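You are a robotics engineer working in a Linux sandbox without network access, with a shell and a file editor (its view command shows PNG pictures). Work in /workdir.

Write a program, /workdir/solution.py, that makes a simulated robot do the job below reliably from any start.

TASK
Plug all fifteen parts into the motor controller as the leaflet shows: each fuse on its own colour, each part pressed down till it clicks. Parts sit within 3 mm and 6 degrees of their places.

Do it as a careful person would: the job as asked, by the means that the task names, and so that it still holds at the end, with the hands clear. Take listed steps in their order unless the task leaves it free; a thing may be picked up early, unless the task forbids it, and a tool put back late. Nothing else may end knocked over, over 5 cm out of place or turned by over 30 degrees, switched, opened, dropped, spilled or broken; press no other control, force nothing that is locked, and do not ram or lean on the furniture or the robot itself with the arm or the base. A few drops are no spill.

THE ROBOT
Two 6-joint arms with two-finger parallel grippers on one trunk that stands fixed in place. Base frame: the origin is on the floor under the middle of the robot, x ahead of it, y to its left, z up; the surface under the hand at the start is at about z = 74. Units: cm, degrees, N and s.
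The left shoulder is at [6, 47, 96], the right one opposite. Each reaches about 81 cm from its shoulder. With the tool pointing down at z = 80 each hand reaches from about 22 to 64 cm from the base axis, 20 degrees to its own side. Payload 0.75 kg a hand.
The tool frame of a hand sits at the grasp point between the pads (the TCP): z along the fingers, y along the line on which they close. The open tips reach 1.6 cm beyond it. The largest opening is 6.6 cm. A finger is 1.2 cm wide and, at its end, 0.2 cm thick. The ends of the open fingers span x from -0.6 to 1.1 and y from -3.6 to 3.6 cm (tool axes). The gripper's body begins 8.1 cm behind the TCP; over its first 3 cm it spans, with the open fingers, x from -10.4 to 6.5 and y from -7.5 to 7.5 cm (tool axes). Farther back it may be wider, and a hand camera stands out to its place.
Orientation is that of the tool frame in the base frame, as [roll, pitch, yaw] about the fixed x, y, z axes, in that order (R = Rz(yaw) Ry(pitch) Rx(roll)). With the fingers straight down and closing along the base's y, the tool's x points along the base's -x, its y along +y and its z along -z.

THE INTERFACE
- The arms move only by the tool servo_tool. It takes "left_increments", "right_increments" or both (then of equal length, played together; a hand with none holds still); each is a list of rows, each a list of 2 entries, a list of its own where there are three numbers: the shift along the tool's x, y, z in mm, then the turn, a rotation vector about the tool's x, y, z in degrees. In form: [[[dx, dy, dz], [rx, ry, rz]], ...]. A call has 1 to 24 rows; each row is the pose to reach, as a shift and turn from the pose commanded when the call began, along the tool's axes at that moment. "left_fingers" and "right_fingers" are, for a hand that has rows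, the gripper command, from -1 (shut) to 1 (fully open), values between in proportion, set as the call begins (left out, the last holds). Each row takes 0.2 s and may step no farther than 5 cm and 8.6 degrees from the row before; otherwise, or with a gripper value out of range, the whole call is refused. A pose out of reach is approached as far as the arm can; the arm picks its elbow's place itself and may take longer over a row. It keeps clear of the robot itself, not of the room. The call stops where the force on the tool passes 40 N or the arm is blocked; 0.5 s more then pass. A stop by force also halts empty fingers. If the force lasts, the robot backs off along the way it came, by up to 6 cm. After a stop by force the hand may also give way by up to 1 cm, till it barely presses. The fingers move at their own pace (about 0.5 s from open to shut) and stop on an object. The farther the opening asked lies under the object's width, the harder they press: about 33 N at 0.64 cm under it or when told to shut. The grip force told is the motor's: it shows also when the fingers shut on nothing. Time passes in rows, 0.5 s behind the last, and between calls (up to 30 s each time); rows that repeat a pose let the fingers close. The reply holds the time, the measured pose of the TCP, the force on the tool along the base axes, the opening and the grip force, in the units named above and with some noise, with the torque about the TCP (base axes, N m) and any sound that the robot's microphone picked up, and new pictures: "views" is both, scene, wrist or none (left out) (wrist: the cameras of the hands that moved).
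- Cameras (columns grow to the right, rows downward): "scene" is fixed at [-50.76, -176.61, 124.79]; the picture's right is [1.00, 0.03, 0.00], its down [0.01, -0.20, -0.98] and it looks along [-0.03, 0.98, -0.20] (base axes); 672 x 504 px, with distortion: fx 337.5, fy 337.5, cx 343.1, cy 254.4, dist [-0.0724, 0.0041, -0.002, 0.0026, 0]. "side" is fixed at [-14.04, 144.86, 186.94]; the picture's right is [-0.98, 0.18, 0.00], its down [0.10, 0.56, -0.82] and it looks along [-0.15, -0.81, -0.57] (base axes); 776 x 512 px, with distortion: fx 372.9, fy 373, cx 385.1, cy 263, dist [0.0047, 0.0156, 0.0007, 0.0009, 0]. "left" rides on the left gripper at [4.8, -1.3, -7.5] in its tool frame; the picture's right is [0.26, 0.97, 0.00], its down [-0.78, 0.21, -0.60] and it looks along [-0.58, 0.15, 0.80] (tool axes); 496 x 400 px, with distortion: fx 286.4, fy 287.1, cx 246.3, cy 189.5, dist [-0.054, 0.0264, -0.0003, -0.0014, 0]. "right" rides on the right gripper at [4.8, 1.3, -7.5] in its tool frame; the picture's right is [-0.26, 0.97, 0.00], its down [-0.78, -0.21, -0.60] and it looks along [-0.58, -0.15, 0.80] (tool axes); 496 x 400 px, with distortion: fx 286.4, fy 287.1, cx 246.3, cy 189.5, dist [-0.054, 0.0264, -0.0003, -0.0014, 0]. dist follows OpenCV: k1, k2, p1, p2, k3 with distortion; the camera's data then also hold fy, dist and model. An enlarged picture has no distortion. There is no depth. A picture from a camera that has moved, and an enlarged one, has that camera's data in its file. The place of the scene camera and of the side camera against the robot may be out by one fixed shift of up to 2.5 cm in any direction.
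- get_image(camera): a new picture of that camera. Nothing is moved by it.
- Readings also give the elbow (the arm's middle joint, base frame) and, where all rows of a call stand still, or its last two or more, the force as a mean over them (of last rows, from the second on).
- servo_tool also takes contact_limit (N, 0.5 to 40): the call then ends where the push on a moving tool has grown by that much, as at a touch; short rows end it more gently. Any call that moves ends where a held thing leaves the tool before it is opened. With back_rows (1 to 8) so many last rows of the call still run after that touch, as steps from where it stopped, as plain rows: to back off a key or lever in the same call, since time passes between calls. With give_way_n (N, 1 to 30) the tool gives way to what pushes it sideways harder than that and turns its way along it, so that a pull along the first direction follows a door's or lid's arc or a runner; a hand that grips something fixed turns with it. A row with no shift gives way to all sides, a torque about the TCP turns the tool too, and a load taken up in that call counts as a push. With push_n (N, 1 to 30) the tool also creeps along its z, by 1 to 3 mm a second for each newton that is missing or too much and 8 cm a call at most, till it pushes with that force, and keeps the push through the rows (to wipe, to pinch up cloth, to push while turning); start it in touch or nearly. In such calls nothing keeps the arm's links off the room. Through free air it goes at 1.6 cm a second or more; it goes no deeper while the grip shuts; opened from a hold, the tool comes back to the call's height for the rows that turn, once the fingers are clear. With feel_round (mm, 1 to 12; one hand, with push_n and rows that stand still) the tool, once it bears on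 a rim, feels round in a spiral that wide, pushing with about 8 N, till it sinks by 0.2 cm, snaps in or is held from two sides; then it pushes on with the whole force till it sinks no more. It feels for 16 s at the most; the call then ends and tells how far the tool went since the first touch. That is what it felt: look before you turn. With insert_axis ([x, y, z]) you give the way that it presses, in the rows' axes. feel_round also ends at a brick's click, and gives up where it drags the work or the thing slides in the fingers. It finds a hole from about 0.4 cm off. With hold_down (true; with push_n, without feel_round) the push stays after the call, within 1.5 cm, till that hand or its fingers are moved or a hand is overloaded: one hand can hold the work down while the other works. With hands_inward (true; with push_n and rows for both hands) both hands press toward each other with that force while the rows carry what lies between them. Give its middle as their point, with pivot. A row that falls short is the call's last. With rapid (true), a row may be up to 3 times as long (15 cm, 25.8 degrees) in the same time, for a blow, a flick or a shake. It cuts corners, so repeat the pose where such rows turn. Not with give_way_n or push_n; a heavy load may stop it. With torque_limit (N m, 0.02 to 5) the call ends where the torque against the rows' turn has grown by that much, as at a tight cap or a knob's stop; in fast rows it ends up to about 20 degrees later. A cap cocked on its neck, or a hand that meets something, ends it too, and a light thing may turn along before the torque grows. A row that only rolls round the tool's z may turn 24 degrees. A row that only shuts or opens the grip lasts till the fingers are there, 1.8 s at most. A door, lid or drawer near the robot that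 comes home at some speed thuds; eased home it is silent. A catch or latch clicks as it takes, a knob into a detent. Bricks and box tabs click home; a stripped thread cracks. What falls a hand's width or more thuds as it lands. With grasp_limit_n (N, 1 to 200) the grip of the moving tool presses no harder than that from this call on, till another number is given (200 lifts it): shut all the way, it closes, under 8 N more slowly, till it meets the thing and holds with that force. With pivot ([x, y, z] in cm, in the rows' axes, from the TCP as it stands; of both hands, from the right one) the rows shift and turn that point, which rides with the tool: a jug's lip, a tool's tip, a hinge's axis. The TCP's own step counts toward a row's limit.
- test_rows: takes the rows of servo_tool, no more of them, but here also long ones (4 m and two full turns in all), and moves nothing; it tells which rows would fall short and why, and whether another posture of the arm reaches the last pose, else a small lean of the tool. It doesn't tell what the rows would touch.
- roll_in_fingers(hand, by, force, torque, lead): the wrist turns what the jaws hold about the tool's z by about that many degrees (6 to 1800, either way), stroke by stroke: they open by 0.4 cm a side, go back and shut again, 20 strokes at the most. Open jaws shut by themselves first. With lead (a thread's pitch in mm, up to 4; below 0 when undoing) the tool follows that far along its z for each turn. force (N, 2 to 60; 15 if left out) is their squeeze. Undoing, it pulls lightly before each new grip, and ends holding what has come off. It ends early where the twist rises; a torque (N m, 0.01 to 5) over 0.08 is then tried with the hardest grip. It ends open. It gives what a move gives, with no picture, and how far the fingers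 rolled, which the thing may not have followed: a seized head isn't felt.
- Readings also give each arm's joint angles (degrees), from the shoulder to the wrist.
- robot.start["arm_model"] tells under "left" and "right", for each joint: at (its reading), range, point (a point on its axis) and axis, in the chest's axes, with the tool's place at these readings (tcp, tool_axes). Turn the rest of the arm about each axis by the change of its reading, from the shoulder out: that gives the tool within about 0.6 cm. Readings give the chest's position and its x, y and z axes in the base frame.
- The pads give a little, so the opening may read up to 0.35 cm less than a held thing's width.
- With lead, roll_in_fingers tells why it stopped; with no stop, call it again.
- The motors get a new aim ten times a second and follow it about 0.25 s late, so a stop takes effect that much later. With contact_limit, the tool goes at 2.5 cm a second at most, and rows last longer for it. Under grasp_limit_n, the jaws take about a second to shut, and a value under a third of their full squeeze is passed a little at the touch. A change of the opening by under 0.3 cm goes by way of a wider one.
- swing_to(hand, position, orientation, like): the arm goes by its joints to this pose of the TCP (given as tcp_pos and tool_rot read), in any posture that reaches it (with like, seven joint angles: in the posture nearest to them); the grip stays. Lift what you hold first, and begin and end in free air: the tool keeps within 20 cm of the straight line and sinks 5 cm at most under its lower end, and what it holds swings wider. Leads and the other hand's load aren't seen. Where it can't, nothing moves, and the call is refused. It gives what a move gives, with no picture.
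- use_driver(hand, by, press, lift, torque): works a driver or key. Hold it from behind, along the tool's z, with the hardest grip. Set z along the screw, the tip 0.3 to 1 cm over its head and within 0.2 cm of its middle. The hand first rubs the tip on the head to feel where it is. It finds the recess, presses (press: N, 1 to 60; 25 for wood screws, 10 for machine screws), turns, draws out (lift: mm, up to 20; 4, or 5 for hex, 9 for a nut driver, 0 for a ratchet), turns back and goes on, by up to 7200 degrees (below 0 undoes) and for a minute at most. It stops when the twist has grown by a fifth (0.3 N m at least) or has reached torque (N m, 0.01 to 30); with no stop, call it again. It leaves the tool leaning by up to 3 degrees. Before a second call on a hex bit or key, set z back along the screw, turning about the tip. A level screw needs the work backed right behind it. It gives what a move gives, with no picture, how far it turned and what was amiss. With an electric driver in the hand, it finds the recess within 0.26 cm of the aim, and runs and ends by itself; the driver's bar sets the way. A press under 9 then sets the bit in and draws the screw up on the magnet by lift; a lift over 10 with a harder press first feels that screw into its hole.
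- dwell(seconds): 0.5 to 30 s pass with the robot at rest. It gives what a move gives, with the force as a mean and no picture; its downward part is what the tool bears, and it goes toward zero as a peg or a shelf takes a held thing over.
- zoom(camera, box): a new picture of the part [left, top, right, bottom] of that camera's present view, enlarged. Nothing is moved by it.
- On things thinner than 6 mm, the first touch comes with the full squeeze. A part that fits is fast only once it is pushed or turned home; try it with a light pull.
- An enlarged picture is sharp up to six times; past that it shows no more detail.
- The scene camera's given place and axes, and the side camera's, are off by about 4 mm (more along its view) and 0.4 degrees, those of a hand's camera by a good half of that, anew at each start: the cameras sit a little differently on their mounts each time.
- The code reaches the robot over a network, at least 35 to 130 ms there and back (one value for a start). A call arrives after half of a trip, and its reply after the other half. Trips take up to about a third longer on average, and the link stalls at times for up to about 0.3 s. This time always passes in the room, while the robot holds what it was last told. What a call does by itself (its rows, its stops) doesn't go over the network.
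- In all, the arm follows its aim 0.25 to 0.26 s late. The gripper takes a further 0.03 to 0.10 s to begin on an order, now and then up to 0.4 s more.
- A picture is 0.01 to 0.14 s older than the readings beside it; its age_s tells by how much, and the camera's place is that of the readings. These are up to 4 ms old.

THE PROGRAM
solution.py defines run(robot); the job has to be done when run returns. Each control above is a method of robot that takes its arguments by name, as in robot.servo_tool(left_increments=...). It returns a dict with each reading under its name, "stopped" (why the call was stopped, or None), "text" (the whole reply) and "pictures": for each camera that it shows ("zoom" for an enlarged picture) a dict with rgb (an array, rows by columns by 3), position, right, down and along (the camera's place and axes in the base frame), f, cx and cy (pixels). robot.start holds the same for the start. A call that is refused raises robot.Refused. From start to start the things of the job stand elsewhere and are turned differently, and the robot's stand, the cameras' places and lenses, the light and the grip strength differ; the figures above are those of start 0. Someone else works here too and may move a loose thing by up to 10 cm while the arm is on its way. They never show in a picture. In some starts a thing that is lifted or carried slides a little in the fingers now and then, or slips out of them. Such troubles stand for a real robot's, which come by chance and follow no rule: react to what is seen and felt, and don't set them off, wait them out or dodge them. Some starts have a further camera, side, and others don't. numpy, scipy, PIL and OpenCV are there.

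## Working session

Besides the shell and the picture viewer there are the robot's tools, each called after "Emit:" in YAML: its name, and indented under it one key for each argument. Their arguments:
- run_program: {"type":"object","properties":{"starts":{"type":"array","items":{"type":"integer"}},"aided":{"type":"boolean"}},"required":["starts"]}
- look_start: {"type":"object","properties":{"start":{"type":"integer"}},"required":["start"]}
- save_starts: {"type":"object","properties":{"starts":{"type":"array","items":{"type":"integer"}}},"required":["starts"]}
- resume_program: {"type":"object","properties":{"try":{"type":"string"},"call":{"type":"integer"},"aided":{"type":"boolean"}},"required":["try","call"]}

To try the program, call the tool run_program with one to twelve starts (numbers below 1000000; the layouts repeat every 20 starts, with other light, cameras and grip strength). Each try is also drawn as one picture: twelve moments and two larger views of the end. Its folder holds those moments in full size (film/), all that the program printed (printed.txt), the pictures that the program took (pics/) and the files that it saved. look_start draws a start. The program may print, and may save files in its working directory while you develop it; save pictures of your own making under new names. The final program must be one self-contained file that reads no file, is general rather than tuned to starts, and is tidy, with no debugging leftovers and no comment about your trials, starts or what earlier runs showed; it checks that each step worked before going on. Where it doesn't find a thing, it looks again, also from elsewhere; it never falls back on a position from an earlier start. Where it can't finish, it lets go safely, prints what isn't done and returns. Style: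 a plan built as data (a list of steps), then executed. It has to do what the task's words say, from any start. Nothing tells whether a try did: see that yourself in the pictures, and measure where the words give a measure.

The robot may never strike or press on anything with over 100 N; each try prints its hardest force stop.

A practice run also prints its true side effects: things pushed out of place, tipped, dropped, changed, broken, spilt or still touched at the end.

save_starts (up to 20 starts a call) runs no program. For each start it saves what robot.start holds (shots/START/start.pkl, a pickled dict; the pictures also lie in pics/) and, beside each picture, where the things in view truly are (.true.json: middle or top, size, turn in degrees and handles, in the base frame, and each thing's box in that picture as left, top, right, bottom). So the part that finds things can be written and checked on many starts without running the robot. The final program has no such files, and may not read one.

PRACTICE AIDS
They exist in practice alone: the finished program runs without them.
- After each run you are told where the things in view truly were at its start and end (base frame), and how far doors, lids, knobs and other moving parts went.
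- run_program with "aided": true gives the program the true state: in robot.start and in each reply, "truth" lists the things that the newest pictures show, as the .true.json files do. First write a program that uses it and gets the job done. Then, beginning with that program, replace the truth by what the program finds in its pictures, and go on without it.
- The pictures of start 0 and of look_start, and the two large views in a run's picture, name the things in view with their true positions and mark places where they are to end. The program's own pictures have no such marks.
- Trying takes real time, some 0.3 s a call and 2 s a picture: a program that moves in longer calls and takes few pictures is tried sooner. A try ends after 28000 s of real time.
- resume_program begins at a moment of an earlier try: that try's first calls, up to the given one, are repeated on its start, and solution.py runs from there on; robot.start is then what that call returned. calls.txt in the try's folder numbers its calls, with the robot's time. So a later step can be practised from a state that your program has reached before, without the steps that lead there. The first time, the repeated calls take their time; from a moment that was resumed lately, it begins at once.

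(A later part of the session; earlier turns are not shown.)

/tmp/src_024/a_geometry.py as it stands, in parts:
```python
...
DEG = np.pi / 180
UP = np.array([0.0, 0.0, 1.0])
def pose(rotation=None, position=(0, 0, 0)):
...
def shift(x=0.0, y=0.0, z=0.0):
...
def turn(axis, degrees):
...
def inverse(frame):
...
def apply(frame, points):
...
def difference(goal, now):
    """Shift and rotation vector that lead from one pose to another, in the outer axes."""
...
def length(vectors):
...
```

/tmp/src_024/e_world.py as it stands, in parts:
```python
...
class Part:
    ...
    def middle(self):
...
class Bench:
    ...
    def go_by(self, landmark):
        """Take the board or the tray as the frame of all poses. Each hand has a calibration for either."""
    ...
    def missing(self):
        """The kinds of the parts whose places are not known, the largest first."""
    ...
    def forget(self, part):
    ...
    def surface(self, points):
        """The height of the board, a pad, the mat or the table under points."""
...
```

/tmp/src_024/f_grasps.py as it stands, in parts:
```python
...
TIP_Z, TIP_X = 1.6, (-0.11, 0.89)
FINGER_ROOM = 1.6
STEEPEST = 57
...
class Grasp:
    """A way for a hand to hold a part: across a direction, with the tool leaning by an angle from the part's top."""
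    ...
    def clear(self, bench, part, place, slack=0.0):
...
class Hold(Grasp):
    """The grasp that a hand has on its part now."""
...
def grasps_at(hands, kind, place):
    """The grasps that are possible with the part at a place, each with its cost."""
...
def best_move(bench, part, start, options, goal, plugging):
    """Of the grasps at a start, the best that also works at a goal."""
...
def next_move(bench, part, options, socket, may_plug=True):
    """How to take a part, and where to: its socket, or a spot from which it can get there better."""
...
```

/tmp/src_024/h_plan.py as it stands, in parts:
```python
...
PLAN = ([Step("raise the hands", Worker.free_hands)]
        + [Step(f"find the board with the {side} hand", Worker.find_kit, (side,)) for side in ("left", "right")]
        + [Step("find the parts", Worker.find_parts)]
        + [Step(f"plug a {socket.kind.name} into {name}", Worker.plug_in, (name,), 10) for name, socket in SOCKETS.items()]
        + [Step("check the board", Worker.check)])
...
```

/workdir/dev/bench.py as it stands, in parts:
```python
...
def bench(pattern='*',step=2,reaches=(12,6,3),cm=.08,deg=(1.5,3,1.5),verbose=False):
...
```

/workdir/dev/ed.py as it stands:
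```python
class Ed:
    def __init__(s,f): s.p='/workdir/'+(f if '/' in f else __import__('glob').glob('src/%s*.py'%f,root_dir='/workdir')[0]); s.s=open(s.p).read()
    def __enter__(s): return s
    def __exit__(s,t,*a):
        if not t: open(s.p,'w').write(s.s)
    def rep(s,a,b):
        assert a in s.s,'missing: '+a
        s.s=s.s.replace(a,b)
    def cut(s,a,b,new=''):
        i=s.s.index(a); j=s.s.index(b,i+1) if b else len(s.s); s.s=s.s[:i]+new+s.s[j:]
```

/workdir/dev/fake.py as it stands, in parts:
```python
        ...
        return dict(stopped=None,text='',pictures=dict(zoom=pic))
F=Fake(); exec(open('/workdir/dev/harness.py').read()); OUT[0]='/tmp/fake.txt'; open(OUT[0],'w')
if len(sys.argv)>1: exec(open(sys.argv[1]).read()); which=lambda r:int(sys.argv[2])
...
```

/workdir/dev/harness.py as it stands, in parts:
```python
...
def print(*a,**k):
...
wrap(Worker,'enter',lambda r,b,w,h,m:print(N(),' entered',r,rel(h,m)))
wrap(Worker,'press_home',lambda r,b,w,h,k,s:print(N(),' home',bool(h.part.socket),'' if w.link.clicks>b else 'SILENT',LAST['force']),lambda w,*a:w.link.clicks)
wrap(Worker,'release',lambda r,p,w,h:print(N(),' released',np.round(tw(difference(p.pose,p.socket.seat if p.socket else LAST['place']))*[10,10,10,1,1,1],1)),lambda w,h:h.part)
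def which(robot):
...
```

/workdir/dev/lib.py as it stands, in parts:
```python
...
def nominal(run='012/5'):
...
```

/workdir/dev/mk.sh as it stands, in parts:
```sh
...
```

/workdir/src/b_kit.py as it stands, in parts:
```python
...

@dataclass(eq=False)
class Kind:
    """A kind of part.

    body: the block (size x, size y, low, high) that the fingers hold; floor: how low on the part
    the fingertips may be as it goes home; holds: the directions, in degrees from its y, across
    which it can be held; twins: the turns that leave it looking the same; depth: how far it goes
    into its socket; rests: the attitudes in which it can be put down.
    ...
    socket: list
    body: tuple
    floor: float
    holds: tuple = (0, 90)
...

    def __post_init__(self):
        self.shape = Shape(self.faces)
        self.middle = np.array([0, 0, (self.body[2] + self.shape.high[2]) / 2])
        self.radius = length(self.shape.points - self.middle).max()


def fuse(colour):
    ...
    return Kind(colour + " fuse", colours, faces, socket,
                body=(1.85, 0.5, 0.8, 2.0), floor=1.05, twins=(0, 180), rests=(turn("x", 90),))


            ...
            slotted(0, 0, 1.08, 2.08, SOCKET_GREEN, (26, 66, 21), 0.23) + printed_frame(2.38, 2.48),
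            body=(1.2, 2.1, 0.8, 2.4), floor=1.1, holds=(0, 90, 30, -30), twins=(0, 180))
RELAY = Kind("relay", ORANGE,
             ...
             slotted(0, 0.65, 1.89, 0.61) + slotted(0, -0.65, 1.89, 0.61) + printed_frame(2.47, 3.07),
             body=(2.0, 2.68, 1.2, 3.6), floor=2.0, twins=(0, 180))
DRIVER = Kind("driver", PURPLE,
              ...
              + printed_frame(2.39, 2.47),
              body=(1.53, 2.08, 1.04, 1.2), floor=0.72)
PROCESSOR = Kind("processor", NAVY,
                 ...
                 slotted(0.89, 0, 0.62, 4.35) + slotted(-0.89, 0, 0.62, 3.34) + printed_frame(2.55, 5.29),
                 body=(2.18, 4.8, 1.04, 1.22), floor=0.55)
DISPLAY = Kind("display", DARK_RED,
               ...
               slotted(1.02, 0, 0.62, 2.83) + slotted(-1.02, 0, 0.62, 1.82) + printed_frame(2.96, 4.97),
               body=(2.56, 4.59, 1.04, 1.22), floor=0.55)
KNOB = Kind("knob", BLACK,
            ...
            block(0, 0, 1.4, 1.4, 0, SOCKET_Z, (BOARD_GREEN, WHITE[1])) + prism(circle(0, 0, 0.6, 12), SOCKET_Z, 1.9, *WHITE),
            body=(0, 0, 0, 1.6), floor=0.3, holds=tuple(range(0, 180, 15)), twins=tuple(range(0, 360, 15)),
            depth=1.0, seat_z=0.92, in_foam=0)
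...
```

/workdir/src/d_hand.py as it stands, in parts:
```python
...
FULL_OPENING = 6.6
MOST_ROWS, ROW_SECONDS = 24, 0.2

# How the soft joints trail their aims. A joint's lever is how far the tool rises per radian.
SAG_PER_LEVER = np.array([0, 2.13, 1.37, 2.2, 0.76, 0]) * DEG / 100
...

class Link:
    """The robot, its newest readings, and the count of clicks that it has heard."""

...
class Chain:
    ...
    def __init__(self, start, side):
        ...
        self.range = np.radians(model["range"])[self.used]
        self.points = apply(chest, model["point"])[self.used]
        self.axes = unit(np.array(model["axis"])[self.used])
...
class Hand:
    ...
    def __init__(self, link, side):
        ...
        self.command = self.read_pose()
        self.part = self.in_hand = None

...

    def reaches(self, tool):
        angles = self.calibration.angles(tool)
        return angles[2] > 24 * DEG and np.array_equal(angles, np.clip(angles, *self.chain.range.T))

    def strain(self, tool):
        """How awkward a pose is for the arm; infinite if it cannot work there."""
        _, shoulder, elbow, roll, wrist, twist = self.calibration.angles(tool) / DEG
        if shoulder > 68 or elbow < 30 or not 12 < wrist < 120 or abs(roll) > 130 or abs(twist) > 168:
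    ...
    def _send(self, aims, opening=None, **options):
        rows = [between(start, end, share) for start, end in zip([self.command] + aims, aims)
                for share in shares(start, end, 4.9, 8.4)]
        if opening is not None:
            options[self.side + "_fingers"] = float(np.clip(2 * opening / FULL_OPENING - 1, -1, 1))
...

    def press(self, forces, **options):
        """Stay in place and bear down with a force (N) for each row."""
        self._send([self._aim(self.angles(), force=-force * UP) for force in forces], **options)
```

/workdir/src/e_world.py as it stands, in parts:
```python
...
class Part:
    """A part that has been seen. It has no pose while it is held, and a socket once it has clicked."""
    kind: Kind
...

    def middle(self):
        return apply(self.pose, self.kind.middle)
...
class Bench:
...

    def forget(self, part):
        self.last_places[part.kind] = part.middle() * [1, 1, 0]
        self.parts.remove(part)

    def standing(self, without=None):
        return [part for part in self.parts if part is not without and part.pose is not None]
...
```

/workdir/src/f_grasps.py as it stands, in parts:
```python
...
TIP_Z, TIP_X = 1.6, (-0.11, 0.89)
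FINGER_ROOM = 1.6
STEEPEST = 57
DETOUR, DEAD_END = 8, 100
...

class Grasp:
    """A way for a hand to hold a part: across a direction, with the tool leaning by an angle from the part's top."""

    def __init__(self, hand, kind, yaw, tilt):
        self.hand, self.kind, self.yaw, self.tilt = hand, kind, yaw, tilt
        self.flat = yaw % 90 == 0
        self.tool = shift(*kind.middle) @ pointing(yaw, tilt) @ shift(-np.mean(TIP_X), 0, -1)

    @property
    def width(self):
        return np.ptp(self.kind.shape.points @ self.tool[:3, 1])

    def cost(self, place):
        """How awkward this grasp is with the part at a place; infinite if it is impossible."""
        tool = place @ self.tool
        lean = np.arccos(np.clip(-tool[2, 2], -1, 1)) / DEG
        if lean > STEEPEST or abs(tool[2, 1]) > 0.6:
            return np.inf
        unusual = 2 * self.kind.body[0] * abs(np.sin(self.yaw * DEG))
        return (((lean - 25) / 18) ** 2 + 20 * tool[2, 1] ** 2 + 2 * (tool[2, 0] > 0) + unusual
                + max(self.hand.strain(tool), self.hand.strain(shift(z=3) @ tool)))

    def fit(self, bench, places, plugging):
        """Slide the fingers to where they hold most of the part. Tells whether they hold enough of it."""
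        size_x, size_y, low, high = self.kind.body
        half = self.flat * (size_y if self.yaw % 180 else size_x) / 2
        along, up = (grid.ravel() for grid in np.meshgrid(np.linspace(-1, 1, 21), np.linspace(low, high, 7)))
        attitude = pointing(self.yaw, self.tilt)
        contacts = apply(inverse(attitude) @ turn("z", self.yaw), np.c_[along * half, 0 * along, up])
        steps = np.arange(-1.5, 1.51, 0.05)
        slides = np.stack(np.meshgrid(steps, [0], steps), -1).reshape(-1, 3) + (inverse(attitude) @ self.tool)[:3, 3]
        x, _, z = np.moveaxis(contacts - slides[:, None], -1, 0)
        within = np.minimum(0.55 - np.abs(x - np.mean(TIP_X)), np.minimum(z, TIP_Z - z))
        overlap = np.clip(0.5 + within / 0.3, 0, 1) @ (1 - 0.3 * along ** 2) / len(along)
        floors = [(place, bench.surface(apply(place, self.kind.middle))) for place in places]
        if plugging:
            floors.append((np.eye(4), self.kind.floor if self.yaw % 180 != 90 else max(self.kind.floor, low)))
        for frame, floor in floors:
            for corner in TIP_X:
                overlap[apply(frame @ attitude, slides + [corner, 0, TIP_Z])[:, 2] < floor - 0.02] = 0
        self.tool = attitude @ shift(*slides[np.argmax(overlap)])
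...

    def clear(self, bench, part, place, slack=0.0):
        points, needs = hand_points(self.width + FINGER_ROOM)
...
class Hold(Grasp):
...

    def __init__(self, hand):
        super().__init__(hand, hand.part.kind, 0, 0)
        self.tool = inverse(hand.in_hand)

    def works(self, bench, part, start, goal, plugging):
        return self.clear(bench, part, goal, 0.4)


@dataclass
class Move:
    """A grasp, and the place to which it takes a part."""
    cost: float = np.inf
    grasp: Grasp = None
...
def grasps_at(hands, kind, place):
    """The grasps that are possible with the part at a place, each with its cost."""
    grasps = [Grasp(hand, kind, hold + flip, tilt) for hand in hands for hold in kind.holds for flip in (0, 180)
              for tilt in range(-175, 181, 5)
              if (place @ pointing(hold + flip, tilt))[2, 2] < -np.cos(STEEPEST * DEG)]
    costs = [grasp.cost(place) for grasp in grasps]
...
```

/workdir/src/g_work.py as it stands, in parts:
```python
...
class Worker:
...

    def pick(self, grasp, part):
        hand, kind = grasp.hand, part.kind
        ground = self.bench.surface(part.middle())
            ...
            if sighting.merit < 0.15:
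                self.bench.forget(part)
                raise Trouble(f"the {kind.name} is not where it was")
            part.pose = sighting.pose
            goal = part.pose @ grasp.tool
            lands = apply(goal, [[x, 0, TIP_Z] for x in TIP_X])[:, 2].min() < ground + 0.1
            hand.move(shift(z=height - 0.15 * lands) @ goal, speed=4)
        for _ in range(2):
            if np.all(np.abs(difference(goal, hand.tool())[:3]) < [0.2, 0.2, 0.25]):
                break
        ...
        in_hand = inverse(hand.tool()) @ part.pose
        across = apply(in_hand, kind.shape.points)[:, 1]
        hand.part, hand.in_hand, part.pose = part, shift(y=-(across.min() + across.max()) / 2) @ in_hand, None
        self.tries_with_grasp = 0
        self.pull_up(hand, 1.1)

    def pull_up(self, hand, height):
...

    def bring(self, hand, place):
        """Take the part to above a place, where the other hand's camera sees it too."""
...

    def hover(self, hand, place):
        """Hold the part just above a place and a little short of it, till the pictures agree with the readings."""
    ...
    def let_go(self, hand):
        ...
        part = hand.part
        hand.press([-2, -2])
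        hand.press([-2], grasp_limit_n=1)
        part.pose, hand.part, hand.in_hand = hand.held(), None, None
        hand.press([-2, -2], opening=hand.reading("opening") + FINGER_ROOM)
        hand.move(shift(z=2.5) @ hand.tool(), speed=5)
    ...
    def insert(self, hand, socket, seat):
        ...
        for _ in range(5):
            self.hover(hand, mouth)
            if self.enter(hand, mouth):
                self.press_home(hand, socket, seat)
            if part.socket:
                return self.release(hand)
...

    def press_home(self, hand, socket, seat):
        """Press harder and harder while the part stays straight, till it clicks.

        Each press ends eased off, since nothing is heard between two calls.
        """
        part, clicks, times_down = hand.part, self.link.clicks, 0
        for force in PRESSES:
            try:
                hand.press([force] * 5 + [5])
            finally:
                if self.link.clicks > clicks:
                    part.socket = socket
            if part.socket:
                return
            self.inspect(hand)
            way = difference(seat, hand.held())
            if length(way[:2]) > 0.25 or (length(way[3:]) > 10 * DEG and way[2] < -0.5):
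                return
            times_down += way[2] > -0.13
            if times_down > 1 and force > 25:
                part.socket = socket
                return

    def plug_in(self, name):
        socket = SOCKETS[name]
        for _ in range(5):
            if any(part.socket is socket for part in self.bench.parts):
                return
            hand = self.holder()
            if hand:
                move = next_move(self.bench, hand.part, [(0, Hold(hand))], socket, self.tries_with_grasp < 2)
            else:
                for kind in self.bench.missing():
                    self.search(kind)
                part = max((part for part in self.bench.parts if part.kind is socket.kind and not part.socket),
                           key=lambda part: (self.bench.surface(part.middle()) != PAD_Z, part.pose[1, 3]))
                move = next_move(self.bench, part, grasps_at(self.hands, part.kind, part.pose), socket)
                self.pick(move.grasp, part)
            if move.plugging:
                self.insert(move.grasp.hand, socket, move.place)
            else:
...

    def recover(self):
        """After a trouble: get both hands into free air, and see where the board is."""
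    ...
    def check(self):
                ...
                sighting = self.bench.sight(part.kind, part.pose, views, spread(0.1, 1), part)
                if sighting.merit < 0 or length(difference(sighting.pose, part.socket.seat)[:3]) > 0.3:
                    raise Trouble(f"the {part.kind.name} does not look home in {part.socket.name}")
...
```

```bash
cd /workdir && python3 - <<'E'
import sys; sys.path.insert(0,'dev')
from ed import Ed
with Ed('b') as e:
    e.cut("    body: the block","    which it can be held",'''    bands: the ranges of height at which the fingers can hold it, the first being for plugging it in;
    floor: how low on it the fingertips may be as it goes home; holds: the directions, in degrees from its y, across
''')
    e.rep("    body: tuple\n","    bands: list\n")
    e.rep("(self.body[2] + self.shape.high[2])","(self.bands[-1][0] + self.shape.high[2])")
    e.rep("body=(1.85, 0.5, 0.8, 2.0)","bands=[(0.8, 2.0)]")
    e.rep("body=(1.2, 2.1, 0.8, 2.4)","bands=[(0.8, 2.4)]")
    e.rep("body=(2.0, 2.68, 1.2, 3.6)","bands=[(1.2, 3.6)]")
    e.rep("body=(1.53, 2.08, 1.04, 1.2), floor=0.72","bands=[(1.3, 2.24), (1.04, 1.2)], floor=1.5")
    e.rep("body=(2.18, 4.8, 1.04, 1.22)","bands=[(1.04, 1.22)]")
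    e.rep("body=(2.56, 4.59, 1.04, 1.22)","bands=[(1.04, 1.22)]")
    e.rep("body=(0, 0, 0, 1.6)","bands=[(0, 1.6)]")
with Ed('f') as e:
    e.cut("class Grasp:","    def clear(",'''class Grasp:
    """A way for a hand to hold a part: at a band, across a direction, with the tool leaning from the part's top."""

    def __init__(self, hand, kind, band, yaw, tilt):
        self.hand, self.kind, self.band, self.yaw, self.tilt = hand, kind, band, yaw, tilt
        self.tool = shift(z=np.mean(band)) @ pointing(yaw, tilt) @ shift(-np.mean(TIP_X), 0, -1)

    @property
    def points(self):
        """The part's corners within the band."""
        points = self.kind.shape.points
        return points[np.abs(points[:, 2] - np.mean(self.band)) < np.ptp(self.band) / 2 + 0.01]

    @property
    def width(self):
        return np.ptp(self.points @ self.tool[:3, 1])

    def cost(self, place):
        """How awkward this grasp is with the part at a place; infinite if it is impossible."""
        tool = place @ self.tool
        lean = np.arccos(np.clip(-tool[2, 2], -1, 1)) / DEG
        if lean > STEEPEST or abs(tool[2, 1]) > 0.6:
            return np.inf
        unusual = 3 * (self.kind is not KNOB) * abs(np.sin(self.yaw * DEG)) + 3 * self.kind.bands.index(self.band)
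        return (((lean - 25) / 18) ** 2 + 20 * tool[2, 1] ** 2 + 2 * (tool[2, 0] > 0) + unusual
                + max(self.hand.strain(tool), self.hand.strain(shift(z=3) @ tool)))

    def _ledges(self, attitude):
        """Points on what stands out beyond the band, in the tool's axes."""
        shape = self.kind.shape
        points = apply(inverse(attitude), np.linspace(shape.points, shape.points[shape.next], 5).reshape(-1, 3))
        return np.unique(np.round(points[np.abs(points[:, 1]) > self.width / 2 + 0.15] * [1, 0, 1], 1), axis=0)

    def fit(self, bench, places, plugging):
        """Slide the fingers to where they hold most of the part. Tells whether they hold enough of it."""
        is_flat = self.yaw % 90 == 0 and self.kind is not KNOB
        half = is_flat * np.ptp(self.points @ turn("z", self.yaw)[:3, 0]) / 2
        along, up = (grid.ravel() for grid in np.meshgrid(np.linspace(-1, 1, 21), np.linspace(*self.band, 7)))
        attitude = pointing(self.yaw, self.tilt)
        contacts = apply(inverse(attitude) @ turn("z", self.yaw), np.c_[along * half, 0 * along, up])
        steps = np.arange(-1.5, 1.51, 0.05)
        slides = np.stack(np.meshgrid(steps, [0], steps), -1).reshape(-1, 3) + (inverse(attitude) @ self.tool)[:3, 3]
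        x, _, z = np.moveaxis(contacts - slides[:, None], -1, 0)
        within = np.minimum(0.55 - np.abs(x - np.mean(TIP_X)), np.minimum(z, TIP_Z - z))
        overlap = np.clip(0.5 + within / 0.3, 0, 1) @ (1 - 0.3 * along ** 2) / len(along)
        x, _, z = np.moveaxis(self._ledges(attitude) - slides[:, None], -1, 0)
        overlap[np.any((z < TIP_Z + 0.2) & (np.abs(x - np.mean(TIP_X)) < 0.65 + 0.3 * (TIP_Z - z)), 1)] = 0
        floors = [(place, bench.surface(apply(place, self.kind.middle)) + TIP_GAP) for place in places]
        if plugging:
            floors.append((np.eye(4), max(self.kind.floor, self.band[0] * (self.yaw % 180 == 90))))
        for frame, floor in floors:
            for corner in TIP_X:
                overlap[apply(frame @ attitude, slides + [corner, 0, TIP_Z])[:, 2] < floor - 0.02] = 0
        self.tool = attitude @ shift(*slides[np.argmax(overlap)])
        return overlap.max() > 0.1 and (self.band == self.kind.bands[0] or not plugging)

''')
    e.rep("FINGER_ROOM = 1.6\n","FINGER_ROOM, TIP_GAP = 1.6, 0.2\n")
    e.cut("    def __init__(self, hand):\n        super()","\n\n@dataclass\nclass Move",'''    def __init__(self, hand):
        super().__init__(hand, hand.part.kind, hand.band, 0, 0)
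        self.tool = inverse(hand.in_hand)

    def is_square(self):
        """Whether the fingers lie on the part as they should for plugging it in."""
        nearest = max(abs(self.tool[:3, 1] @ turn("z", hold)[:3, 1]) for hold in self.kind.holds)
        return nearest > np.cos(9 * DEG) and self.band == self.kind.bands[0]

    def works(self, bench, part, start, goal, plugging):
        return self.clear(bench, part, goal, 0.4) and (self.is_square() or not plugging)
''')
    e.rep('''    grasps = [Grasp(hand, kind, hold + flip, tilt) for hand in hands for hold in kind.holds for flip in (0, 180)
              for tilt in range(-175, 181, 5)
              if (place @ pointing(hold + flip, tilt))[2, 2] < -np.cos(STEEPEST * DEG)]''','''    ways = [(hold + flip, tilt) for hold in kind.holds for flip in (0, 180) for tilt in range(-175, 181, 5)]
    grasps = [Grasp(hand, kind, band, *way) for way in ways if (place @ pointing(*way))[2, 2] < -np.cos(STEEPEST * DEG)
              for hand in hands for band in kind.bands]''')
E
cat dev/routes.py; cat > /tmp/t.py <<'E'
exec(open('/workdir/dev/lib.py').read())
b=nominal()
for kind in (DRIVER,PROCESSOR,DISPLAY):
  p=[p for p in b.parts if p.kind is kind][0]
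  for tilt in (10,20,25,35,50):
    g=Grasp(b.hands[0],kind,kind.bands[0],0,tilt); ok=g.fit(b,[p.pose],True)
    print(kind.name,tilt,ok,'%.2f'%g.width,apply(g.tool,[[x,0,TIP_Z] for x in TIP_X])[:,[0,2]].ravel())
E
python3 /tmp/t.py; python3 dev/routes.py
```

```text
exec(open('/workdir/dev/lib.py').read())
b=nominal()
for s in SOCKETS.values():
    p=max((p for p in b.parts if p.kind is s.kind and not p.socket),key=lambda p:p.pose[1,3]); t=time.time()
    while not p.socket:
        m=next_move(b,p,grasps_at(b.hands,p.kind,p.pose),s); g,place=m.grasp,m.place; h=g.hand
        print('%-9s'%s.name,h.side[0],g.yaw,g.tilt,p.pose[:2,3],'->',place[:2,3],round(heading(place)),'cost %.1f %.1f'%(g.cost(p.pose),g.cost(place)),np.round(h.calibration.angles(p.pose@g.tool)/DEG),np.round(h.calibration.angles(place@g.tool)/DEG),'%.1fs'%(time.time()-t))
        p.pose=place
        if m.plugging: p.socket=s
driver 10 True 1.20 [ 0.53  1.66 -0.46  1.49]
driver 20 True 1.20 [ 0.62  1.83 -0.32  1.49]
driver 25 True 1.20 [ 0.65  1.91 -0.25  1.49]
driver 35 True 1.20 [ 0.77  2.07 -0.05  1.49]
driver 50 True 1.20 [0.74 2.26 0.1  1.49]
processor 10 True 4.86 [ 0.72  1.1  -0.27  0.93]
processor 20 True 4.86 [ 0.69  1.28 -0.25  0.93]
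processor 25 True 4.86 [ 0.83  1.35 -0.07  0.93]
processor 35 True 4.86 [ 0.71  1.51 -0.11  0.93]
processor 50 True 4.86 [0.8  1.7  0.16 0.93]
display 10 True 4.59 [ 0.72  1.1  -0.27  0.93]
display 20 True 4.59 [ 0.69  1.28 -0.25  0.93]
display 25 True 4.59 [ 0.83  1.35 -0.07  0.93]
display 35 True 4.59 [ 0.71  1.51 -0.11  0.93]
display 50 True 4.59 [0.8  1.7  0.16 0.93]
MOTOR 1   r 0 30 [  8.  -16.8] -> [-11.   0.] 0 cost 0.3 0.1 [ 32.  56.  58. -23.  42.  47.] [ 59.  54.  64. -33.  51.  78.] 1.1s
MOTOR 1   l 0 40 [-11.   0.] -> [5.6 9.2] 0 cost 0.7 1.8 [ 62.  55.  66. -48.  50.  92.] [ 43.  59.  54. -40.  43.  67.] 1.2s
MOTOR 2   r 0 25 [  8.  -22.1] -> [-11.   0.] 0 cost 0.0 0.0 [ 27.  53.  64. -16.  42.  37.] [ 58.  55.  60. -26.  54.  71.] 1.7s
MOTOR 2   l 0 50 [-11.   0.] -> [5.6 5. ] 0 cost 2.0 6.8 [ 65.  55.  70. -64.  50. 107.] [ 48.  65.  47. -54.  44.  80.] 3.7s
MOTOR 3   r 30 50 [  8.  -27.4] -> [5.6 0.8] 0 cost 6.4 7.2 [  14.   44.   95.  124.   14. -135.] [ 44.  63.  52. -34.  20.  41.] 1.9s
RELAY 1   l 0 25 [-6.  25.5] -> [-11.   0.] 0 cost 0.2 0.2 [ 32.  30. 106. -32.  25.  59.] [ 58.  56.  56. -25.  57.  70.] 1.1s
RELAY 1   r 0 50 [-11.   0.] -> [ 5.6 -4.4] 0 cost 1.9 5.4 [ 64.  53.  74. -65.  50. 108.] [ 47.  63.  49. -54.  44.  80.] 1.1s
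RELAY 2   l 0 30 [-6. 18.] -> [-11.   0.] 0 cost 0.1 0.1 [ 42.  36.  97. -42.  30.  75.] [ 60.  55.  60. -32.  54.  76.] 1.1s
RELAY 2   r 0 35 [-11.   0.] -> [ 5.6 -9.6] 0 cost 0.3 1.1 [ 60.  52.  67. -41.  50.  85.] [ 41.  58.  53. -31.  46.  58.] 1.1s
DRIVER 1  l 0 25 [ 1.  27.4] -> [0.2 9.2] 0 cost 0.0 0.1 [ 26.  38.  92. -22.  29.  44.] [ 43.  54.  57. -22.  52.  54.] 0.1s
DRIVER 2  l 0 35 [ 1.  22.1] -> [0.2 5. ] 0 cost 0.6 1.2 [ 34.  40.  93. -48.  25.  74.] [ 49.  58.  53. -34.  50.  67.] 0.1s
DRIVER 3  l 0 50 [ 1.  16.8] -> [0.2 0.8] 0 cost 1.9 5.9 [ 42.  45.  92. -87.  31. 117.] [ 54.  64.  48. -56.  49.  86.] 1.5s
10 A      r 0 40 [  1.  -22.1] -> [ 0.4 -3.6] 0 cost 1.3 1.5 [ 33.  40.  97. -70.  22.  95.] [ 50.  59.  55. -42.  47.  74.] 0.1s
15 A      r 0 30 [  1.  -27.4] -> [ 0.4 -7. ] 0 cost 0.7 0.2 [ 26.  37.  98. -36.  22.  56.] [ 45.  55.  58. -28.  49.  61.] 0.1s
20 A      r 0 25 [  1.  -16.8] -> [  0.4 -10.4] 0 cost 0.0 0.0 [ 36.  46.  76. -23.  39.  51.] [ 41.  52.  63. -22.  48.  54.] 0.1s
PROCESSOR r 0 25 [ -6.   -23.75] -> [-11.   0.] 0 cost 0.2 0.0 [ 33.  32. 105. -33.  25.  61.] [ 58.  55.  60. -26.  54.  71.] 2.7s
PROCESSOR l 0 30 [-11.   0.] -> [-5.   8.2] 0 cost 0.2 0.1 [ 60.  56.  61. -33.  52.  78.] [ 49.  48.  74. -34.  43.  71.] 2.8s
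DISPLAY   l 0 35 [ 8. 25.] -> [-5.   0.8] 0 cost 0.4 1.5 [ 26.  48.  78. -35.  27.  54.] [ 55.  59.  52. -36.  53.  73.] 0.1s
SPEED     l 300 40 [ 8.  17.5] -> [-5. -5.] 0 cost 0.7 1.1 [ 20.  54.  66.  45.  35. -72.] [ 48.  57.  58.  18.  27. -25.] 0.3s
TORQUE    r 0 25 [ -6.  -16.8] -> [-5.  -9.8] 0 cost 0.0 0.0 [ 41.  38.  93. -30.  33.  64.] [ 46.  45.  76. -26.  44.  62.] 0.3s
```

```bash
cd /workdir && python3 - <<'E'
import sys; sys.path.insert(0,'dev')
from ed import Ed
with Ed('d') as e:
    e.rep("self.part = self.in_hand = None","self.part = self.in_hand = self.band = None")
    e.cut("    def reaches(self","    def strain",'''    def reaches(self, tool):
        """Whether a pose lies within the joints' ranges, or no farther outside them than the present one."""
        low, high = self.chain.range.T
        angles, now = self.calibration.angles(tool), self.angles()
        return np.all((angles > np.minimum(low, now - 2 * DEG)) & (angles < np.maximum(high, now + 2 * DEG)))

''')
    e.rep("        self.points = apply(chest, model","        self.range[2, 0] = STRAIGHTEST_ELBOW\n        self.points = apply(chest, model")
    e.rep("MOST_ROWS, ROW_SECONDS = 24, 0.2\n","MOST_ROWS, ROW_SECONDS = 24, 0.2\nSTRAIGHTEST_ELBOW = 22 * DEG\n")
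    e.cut("    def press(self",None,'''    def press(self, forces, **options):
        """Stay in place and bear down with one force (N) after another, changing gently."""
        aims = [self._aim(self.angles(), force=-force * UP) for force in forces]
        self._send(subdivided(self.command, aims, 0.8, 8), **options)
''')
    e.rep('''        rows = [between(start, end, share) for start, end in zip([self.command] + aims, aims)
                for share in shares(start, end, 4.9, 8.4)]
''','''        rows = subdivided(self.command, aims, 4.9, 8.4)
''')
    e.rep('''class Link:''','''def subdivided(first, poses, cm, degrees):
    return [between(start, end, share) for start, end in zip([first] + poses, poses)
            for share in shares(start, end, cm, degrees)]


class Link:''')
with Ed('e') as e:
    e.cut('    """A part that has been seen.','    def middle','''    """A part that has been seen. It has no pose while it is held, and a socket and a seat once it sticks in."""
    kind: Kind
    pose: np.ndarray
    strayed: bool = False
    socket: Socket = None
    seat: np.ndarray = None
    clicked: bool = False

    def sits(self, cm, degrees):
        way = difference(self.seat, self.pose)
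        return length(way[:3]) < cm and length(way[3:]) < degrees * DEG

''')
with Ed('g') as e:
    e.rep("    def pick(self, grasp, part):\n","    def grip(self, grasp, part):\n")
    e.cut("            lands = apply(goal","        for _ in range(2):","            hand.move(shift(z=height) @ goal, speed=4)\n")
    e.rep("< [0.2, 0.2, 0.25]","< [0.2, 0.15, 0.2]")
    e.rep('''            self.bench.forget(part)
            raise Trouble(f"the fingers did not take''','''            self.bench.forget(part)
            raise Trouble(f"the fingers did not take''')
    e.rep("across = apply(in_hand, kind.shape.points)[:, 1]","across = apply(in_hand, grasp.points)[:, 1]")
    e.rep('''        self.tries_with_grasp = 0
        self.pull_up(hand, 1.1)
''','''        hand.band, self.tries_with_grasp = grasp.band, 0
''')
    e.cut("    def bring(self","    def hover",'''    def watch(self, hand, place):
        """Set the other hand's camera on a place at which this hand holds its part."""
        watcher = self.other(hand)
        goals = [watcher.viewpoint(apply(place, UP / 2), 25 + back, -watcher.sign * 68, 28 - back / 2) for back in range(9)]
        self.travel(watcher, watcher.easiest(goals), FULL_OPENING)
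        self.look(watcher, place[:3, 3])
        self.inspect(hand)

    def bring(self, hand, place):
        self.bench.go_by(BOARD)
        self.stand_aside(self.other(hand))
        self.travel(hand, shift(z=1.4) @ place @ inverse(hand.in_hand))
        self.watch(hand, place)

''')
    e.rep('''        hand.press([-2, -2])
        hand.press([-2], grasp_limit_n=1)''','''        load = 1 if part.socket else -2
        hand.press([load] * 2)
        hand.press([load], grasp_limit_n=1)''')
    e.rep('''        hand.press([-2, -2], opening=hand.reading("opening") + FINGER_ROOM)''','''        hand.press([load] * 2, opening=hand.reading("opening") + FINGER_ROOM)''')
    e.rep('''            self.hover(hand, mouth)
            if self.enter''','''            self.hover(hand, mouth)
            if not Hold(hand).is_square() or hand.strain(seat @ inverse(hand.in_hand)) == np.inf:
                raise Trouble(f"the {part.kind.name} has turned in the fingers")
            if self.enter''')
    e.cut("    def press_home","    def recover",'''    def press_home(self, hand, socket, seat):
        """Press harder and harder while the part stays straight, till it clicks.

        Each press ends eased off, since nothing is heard between two calls.
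        """
        part, clicks, times_down = hand.part, self.link.clicks, 0
        for force in PRESSES:
            try:
                hand.press([force] * 4 + [0.6 * force])
            finally:
                if self.link.clicks > clicks:
                    part.socket, part.seat, part.clicked = socket, seat, True
            if part.clicked:
                return
            self.inspect(hand)
            way = difference(hand.held(), seat)
            if way[2] < 0.45 and length(way[:2]) < 0.2:
                part.socket, part.seat = socket, seat
            elif length(way[:2]) > 0.25 or length(way[3:]) > 10 * DEG:
                return
            times_down += way[2] < 0.13
            if part.socket and times_down > 1 and force > 25:
                part.clicked = True
                return

    def settle(self, part):
        """Take a new grip on a part that sticks in its socket, set it upright and press it down."""
        options = grasps_at(self.hands, part.kind, part.pose)
        grasp = best_move(self.bench, part, part.pose, options, part.seat, True).grasp
        if not grasp:
            raise Trouble(f"there is no way to get at the {part.kind.name}")
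        hand = grasp.hand
        self.grip(grasp, part)
        self.watch(hand, part.seat)
        hand.carry(pose(part.seat[:3, :3], hand.held()[:3, 3]), speed=1, force=-6 * UP)
        if part.clicked:
            hand.press([16] * 3)
        else:
            self.press_home(hand, part.socket, part.seat)
        self.release(hand)

    def plug_in(self, name):
        socket = SOCKETS[name]
        for degrees in (4.6, 4.6, 4.6, 5, 5.5, 5.5):
            hand = self.holder()
            part = next((part for part in self.bench.parts if part.socket is socket), None)
            if part:
                if part.clicked and part.sits(0.25, degrees):
                    return
                self.settle(part)
                continue
            if hand:
                move = next_move(self.bench, hand.part, [(0, Hold(hand))], socket, self.tries_with_grasp < 2)
            else:
                for kind in self.bench.missing():
                    self.search(kind)
                part = max((part for part in self.bench.parts if part.kind is socket.kind and not part.socket),
                           key=lambda part: (self.bench.surface(part.middle()) != PAD_Z, part.pose[1, 3]))
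                move = next_move(self.bench, part, grasps_at(self.hands, part.kind, part.pose), socket)
                self.grip(move.grasp, part)
                self.pull_up(move.grasp.hand, 1.1)
            if move.plugging:
                self.insert(move.grasp.hand, socket, move.place)
            else:
                self.set_down(move.grasp.hand, move.place)
        raise Trouble(f"no part sits right in {name} yet")

''')
    e.rep("length(difference(sighting.pose, part.socket.seat)[:3]) > 0.3","length(difference(sighting.pose, part.seat)[:3]) > 0.3")
with Ed('e') as e:
    e.rep('''    def forget(self, part):
        self.last_places[part.kind] = part.middle() * [1, 1, 0]
        self.parts.remove(part)''','''    def forget(self, part):
        """Have a loose part sought anew."""
        if not part.socket:
            self.last_places[part.kind] = part.middle() * [1, 1, 0]
            self.parts.remove(part)''')
with Ed('dev/harness.py') as e:
    e.rep("bool(h.part.socket),'' if","h.part.clicked,'' if")
    e.rep("p.socket.seat if p.socket","p.seat if p.socket")
E
cat > dev/e10.py <<'E'
# later parts first
ORDER=["DRIVER 1","DRIVER 2","DRIVER 3","PROCESSOR","DISPLAY","10 A","15 A","20 A","SPEED","TORQUE"]
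PLAN[4:-1]=[s for n in ORDER for s in PLAN if s.arguments==(n,)]
E
dev/mk.sh dev/e10.py; timeout 500 python3 dev/fake.py dev/e10.py 0 2>&1 | tail -5; grep -E "==|While|home" /tmp/fake.txt | cut -c1-100 | head -20
```

```text
31 == DRIVER 1 t 38 l 0 25 [ 1. 27.] -> seat [0. 0. 0.] c0
While trying to plug a driver into DRIVER 1: the fingers did not take the driver
55 == DRIVER 1 t 61 l 0 30 [ 1. 27.] -> seat [0. 0. 0.] c0
While trying to plug a driver into DRIVER 1: the fingers did not take the driver
79 == DRIVER 1 t 82 l 0 25 [ 1. 27.] -> seat [0. 0. 0.] c0
While trying to plug a driver into DRIVER 1: the fingers did not take the driver
103 == DRIVER 1 t 104 l 0 30 [ 1. 27.] -> seat [0. 0. 0.] c0
While trying to plug a driver into DRIVER 1: the fingers did not take the driver
128 == DRIVER 1 t 127 l 0 30 [ 1. 27.] -> seat [0. 0. 0.] c0
While trying to plug a driver into DRIVER 1: the fingers did not take the driver
152 == DRIVER 1 t 149 l 0 25 [ 1. 27.] -> seat [0. 0. 0.] c0
While trying to plug a driver into DRIVER 1: the fingers did not take the driver
176 == DRIVER 1 t 171 l 0 25 [ 1. 27.] -> seat [0. 0. 0.] c0
While trying to plug a driver into DRIVER 1: the fingers did not take the driver
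200 == DRIVER 1 t 193 l 0 25 [ 1. 27.] -> seat [0. 0. 0.] c0
While trying to plug a driver into DRIVER 1: the fingers did not take the driver
225 == DRIVER 1 t 216 l 0 25 [ 1. 27.] -> seat [0. 0. 0.] c0
While trying to plug a driver into DRIVER 1: the fingers did not take the driver
249 == DRIVER 1 t 238 l 0 25 [ 1. 27.] -> seat [0. 0. 0.] c0
While trying to plug a driver into DRIVER 1: the fingers did not take the driver
```

```bash
cd /workdir && dev/mk.sh dev/e10.py && tail -4 solution.py && ls runs | tail -2
```

```text
    pickle.dump((LOG,NOTES),open('log.pkl','wb'))
# later parts first
ORDER=["DRIVER 1","DRIVER 2","DRIVER 3","PROCESSOR","DISPLAY","10 A","15 A","20 A","SPEED","TORQUE"]
PLAN[4:-1]=[s for n in ORDER for s in PLAN if s.arguments==(n,)]
025_start19
025_start20
```

Emit:
run_program:
  starts: [17,18,19,20]

```text
start 17: the program ran to its end; ended at 115 s after 89 calls; force stops 13, the hardest at 40 N; side effects: ctl driver1 is still touched; picture: runs/026_start17/film.png
truly, at the start (base frame, cm): processor module middle [49.0, -24.3, 76.1], turned -90.0 degrees; display module middle [63.0, 24.5, 76.2], turned -90.0 degrees; driver module middle [56.0, 26.9, 76.4], turned -90.0 degrees; driver module middle [56.0, 21.6, 76.4], turned -90.0 degrees; driver module middle [56.0, 16.3, 76.4], turned -90.0 degrees; terminal plug middle [63.0, -17.3, 76.5], turned -90.0 degrees; terminal plug middle [63.0, -22.6, 76.5], turned -90.0 degrees; terminal plug middle [63.0, -27.9, 76.5], turned -90.0 degrees; plug-in relay middle [49.0, 25.0, 77.3], turned -90.0 degrees; plug-in relay middle [49.0, 17.5, 77.3], turned -90.0 degrees; red fuse middle [56.0, -22.6, 76.2], turned -90.0 degrees; blue fuse middle [56.0, -27.9, 76.2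], turned -90.0 degrees; yellow fuse middle [56.0, -17.3, 76.2], turned -90.0 degrees; encoder knob middle [63.0, 17.0, 76.8], turned -90.0 degrees; encoder knob middle [49.0, -17.3, 76.8], turned -90.0 degrees; controller main board middle [55.0, -0.5, 76.7], turned -90.0 degrees
truly, at the end (base frame, cm): processor module middle [48.6, -23.9, 76.1], turned -87.0 degrees; display module middle [60.1, 25.5, 76.2], turned -87.0 degrees; driver module middle [53.1, 9.3, 77.8], turned -87.0 degrees; driver module middle [53.2, 21.9, 76.7], turned -89.0 degrees; driver module middle [53.6, 17.0, 76.4], turned -87.0 degrees; terminal plug middle [62.2, -16.3, 76.5], turned -87.0 degrees; terminal plug middle [62.5, -21.6, 76.5], turned -87.0 degrees; terminal plug middle [62.8, -26.9, 76.5], turned -87.0 degrees; plug-in relay middle [46.5, 17.8, 77.3], turned -87.0 degrees; red fuse middle [55.5, -21.9, 76.2], turned -87.0 degrees; yellow fuse middle [55.3, -16.6, 76.2], turned -87.0 degrees; encoder knob middle [60.5, 18.0, 76.8], turned -87.0 degrees; encoder knob middle [48.3, -17.0, 76.8], turned -87.0 degrees; small black lid middle [58.5, 35.6, 75.8], turned -90.0 degrees; small black lid middle [46.8, 35.4, 75.8], turned -90.0 degrees; black patch plug middle [54.9, -39.8, 74.6], turned -90.0 degrees
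Not done: plug a driver into DRIVER 2; plug a driver into DRIVER 3; plug a proce
calls 90 real 275 cpu 10 clicks 1

start 18: the program ran to its end; ended at 499 s after 424 calls; force stops 0; side effects: none; picture: runs/026_start18/film.png
truly, at the start (base frame, cm): processor module middle [49.0, -24.3, 76.1], turned -90.0 degrees; display module middle [63.0, 24.5, 76.2], turned -90.0 degrees; driver module middle [56.0, 26.9, 76.4], turned -90.0 degrees; driver module middle [56.0, 21.6, 76.4], turned -90.0 degrees; driver module middle [56.0, 16.3, 76.4], turned -90.0 degrees; terminal plug middle [63.0, -17.3, 76.5], turned -90.0 degrees; terminal plug middle [63.0, -22.6, 76.5], turned -90.0 degrees; terminal plug middle [63.0, -27.9, 76.5], turned -90.0 degrees; plug-in relay middle [49.0, 25.0, 77.3], turned -90.0 degrees; plug-in relay middle [49.0, 17.5, 77.3], turned -90.0 degrees; red fuse middle [56.0, -22.6, 76.2], turned -90.0 degrees; blue fuse middle [56.0, -27.9, 76.2], turned -90.0 degrees; yellow fuse middle [56.0, -17.3, 76.2], turned -90.0 degrees; encoder knob middle [63.0, 17.0, 76.8], turned -90.0 degrees; encoder knob middle [49.0, -17.3, 76.8], turned -90.0 degrees; controller main board middle [55.0, -0.5, 76.7], turned -90.0 degrees
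truly, at the end (base frame, cm): processor module middle [49.7, 7.9, 77.5], turned -91.0 degrees; display module middle [49.6, 0.5, 77.6], turned -91.0 degrees; driver module middle [54.9, 8.8, 77.7], turned -91.0 degrees; driver module middle [54.8, 4.6, 77.7], turned -91.0 degrees; driver module middle [54.8, 0.4, 77.7], turned -91.0 degrees; terminal plug middle [62.9, -17.3, 76.5], turned -90.0 degrees; terminal plug middle [62.9, -22.6, 76.5], turned -90.0 degrees; plug-in relay middle [48.8, 25.0, 77.3], turned -90.0 degrees; plug-in relay middle [48.8, 17.5, 77.3], turned -90.0 degrees; red fuse middle [54.9, -4.0, 77.6], turned -91.0 degrees; blue fuse middle [54.8, -7.4, 77.6], turned -91.0 degrees; yellow fuse middle [54.7, -10.8, 77.6], turned -91.0 degrees; encoder knob middle [49.5, -5.3, 78.1], turned -92.0 degrees; encoder knob middle [49.4, -10.1, 78.1], turned -90.0 degrees; small black lid middle [46.8, 35.4, 75.8], turned -90.0 degrees; small black lid middle [58.5, 35.6, 75.8], turned -90.0 degrees
All fifteen parts have clicked home.
calls 425 real 1072 cpu 53 clicks 10

start 19: the program ran to its end; ended at 514 s after 427 calls; force stops 0; side effects: none; picture: runs/026_start19/film.png
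truly, at the start (base frame, cm): processor module middle [49.0, -24.3, 76.1], turned -90.0 degrees; display module middle [63.0, 24.5, 76.2], turned -90.0 degrees; driver module middle [56.0, 26.9, 76.4], turned -90.0 degrees; driver module middle [56.0, 21.6, 76.4], turned -90.0 degrees; driver module middle [56.0, 16.3, 76.4], turned -90.0 degrees; terminal plug middle [63.0, -17.3, 76.5], turned -90.0 degrees; terminal plug middle [63.0, -22.6, 76.5], turned -90.0 degrees; terminal plug middle [63.0, -27.9, 76.5], turned -90.0 degrees; plug-in relay middle [49.0, 25.0, 77.3], turned -90.0 degrees; plug-in relay middle [49.0, 17.5, 77.3], turned -90.0 degrees; red fuse middle [56.0, -22.6, 76.2], turned -90.0 degrees; blue fuse middle [56.0, -27.9, 76.2], turned -90.0 degrees; yellow fuse middle [56.0, -17.3, 76.2], turned -90.0 degrees; encoder knob middle [63.0, 17.0, 76.8], turned -90.0 degrees; encoder knob middle [49.0, -17.3, 76.8], turned -90.0 degrees; controller main board middle [55.0, -0.5, 76.7], turned -90.0 degrees
truly, at the end (base frame, cm): processor module middle [49.7, 8.0, 77.5], turned -91.0 degrees; display module middle [49.5, 0.5, 77.6], turned -90.0 degrees; driver module middle [54.9, 8.8, 77.7], turned -91.0 degrees; driver module middle [54.8, 4.6, 77.8], turned -91.0 degrees; driver module middle [54.7, 0.4, 77.7], turned -91.0 degrees; terminal plug middle [63.0, -17.3, 76.5], turned -90.0 degrees; terminal plug middle [63.0, -22.6, 76.5], turned -90.0 degrees; plug-in relay middle [49.0, 25.0, 77.3], turned -90.0 degrees; plug-in relay middle [49.0, 17.5, 77.3], turned -90.0 degrees; red fuse middle [54.8, -4.0, 77.5], turned -91.0 degrees; blue fuse middle [54.7, -7.4, 77.5], turned -91.0 degrees; yellow fuse middle [54.6, -10.8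, 77.6], turned -91.0 degrees; encoder knob middle [49.4, -5.3, 78.1], turned -92.0 degrees; encoder knob middle [49.3, -10.1, 78.1], turned -91.0 degrees; small black lid middle [46.8, 35.4, 75.8], turned -90.0 degrees; small black lid middle [58.5, 35.6, 75.8], turned -90.0 degrees
All fifteen parts have clicked home.
calls 428 real 1120 cpu 70 clicks 10

start 20: the program ran to its end; ended at 521 s after 466 calls; force stops 0; side effects: none; picture: runs/026_start20/film.png
truly, at the start (base frame, cm): processor module middle [49.0, -24.2, 76.1], turned -90.0 degrees; display module middle [63.0, 24.5, 76.2], turned -90.0 degrees; driver module middle [56.0, 26.9, 76.4], turned -90.0 degrees; driver module middle [56.0, 21.6, 76.4], turned -90.0 degrees; driver module middle [56.0, 16.3, 76.4], turned -90.0 degrees; terminal plug middle [63.0, -17.3, 76.5], turned -90.0 degrees; terminal plug middle [63.0, -22.6, 76.5], turned -90.0 degrees; terminal plug middle [63.0, -27.9, 76.5], turned -90.0 degrees; plug-in relay middle [49.0, 25.0, 77.3], turned -90.0 degrees; plug-in relay middle [49.0, 17.5, 77.3], turned -90.0 degrees; red fuse middle [56.0, -22.6, 76.2], turned -90.0 degrees; blue fuse middle [56.0, -27.9, 76.2], turned -90.0 degrees; yellow fuse middle [56.0, -17.3, 76.2], turned -90.0 degrees; encoder knob middle [63.0, 17.0, 76.8], turned -90.0 degrees; encoder knob middle [49.0, -17.3, 76.8], turned -90.0 degrees; black patch lead middle [44.9, -44.3, 74.3]
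truly, at the end (base frame, cm): processor module middle [49.5, 8.0, 77.5], turned -91.0 degrees; display module middle [49.4, 0.5, 77.6], turned -91.0 degrees; driver module middle [54.7, 8.9, 77.7], turned -91.0 degrees; driver module middle [54.7, 4.7, 77.7], turned -91.0 degrees; driver module middle [54.6, 0.5, 77.7], turned -91.0 degrees; terminal plug middle [63.0, -17.3, 76.5], turned -90.0 degrees; terminal plug middle [63.0, -22.6, 76.5], turned -90.0 degrees; terminal plug middle [63.0, -27.9, 76.5], turned -90.0 degrees; plug-in relay middle [48.9, 25.0, 77.3], turned -90.0 degrees; plug-in relay middle [48.9, 17.5, 77.3], turned -90.0 degrees; red fuse middle [54.7, -4.0, 77.5], turned -91.0 degrees; blue fuse middle [54.7, -7.4, 77.6], turned -91.0 degrees; yellow fuse middle [54.6, -10.8, 77.5], turned -91.0 degrees; encoder knob middle [49.4, -5.3, 78.1], turned -91.0 degrees; encoder knob middle [49.3, -10.1, 78.1], turned -90.0 degrees; small black lid middle [46.8, 35.4, 75.8], turned -90.0 degrees
All fifteen parts have clicked home.
calls 467 real 1108 cpu 65 clicks 10
```

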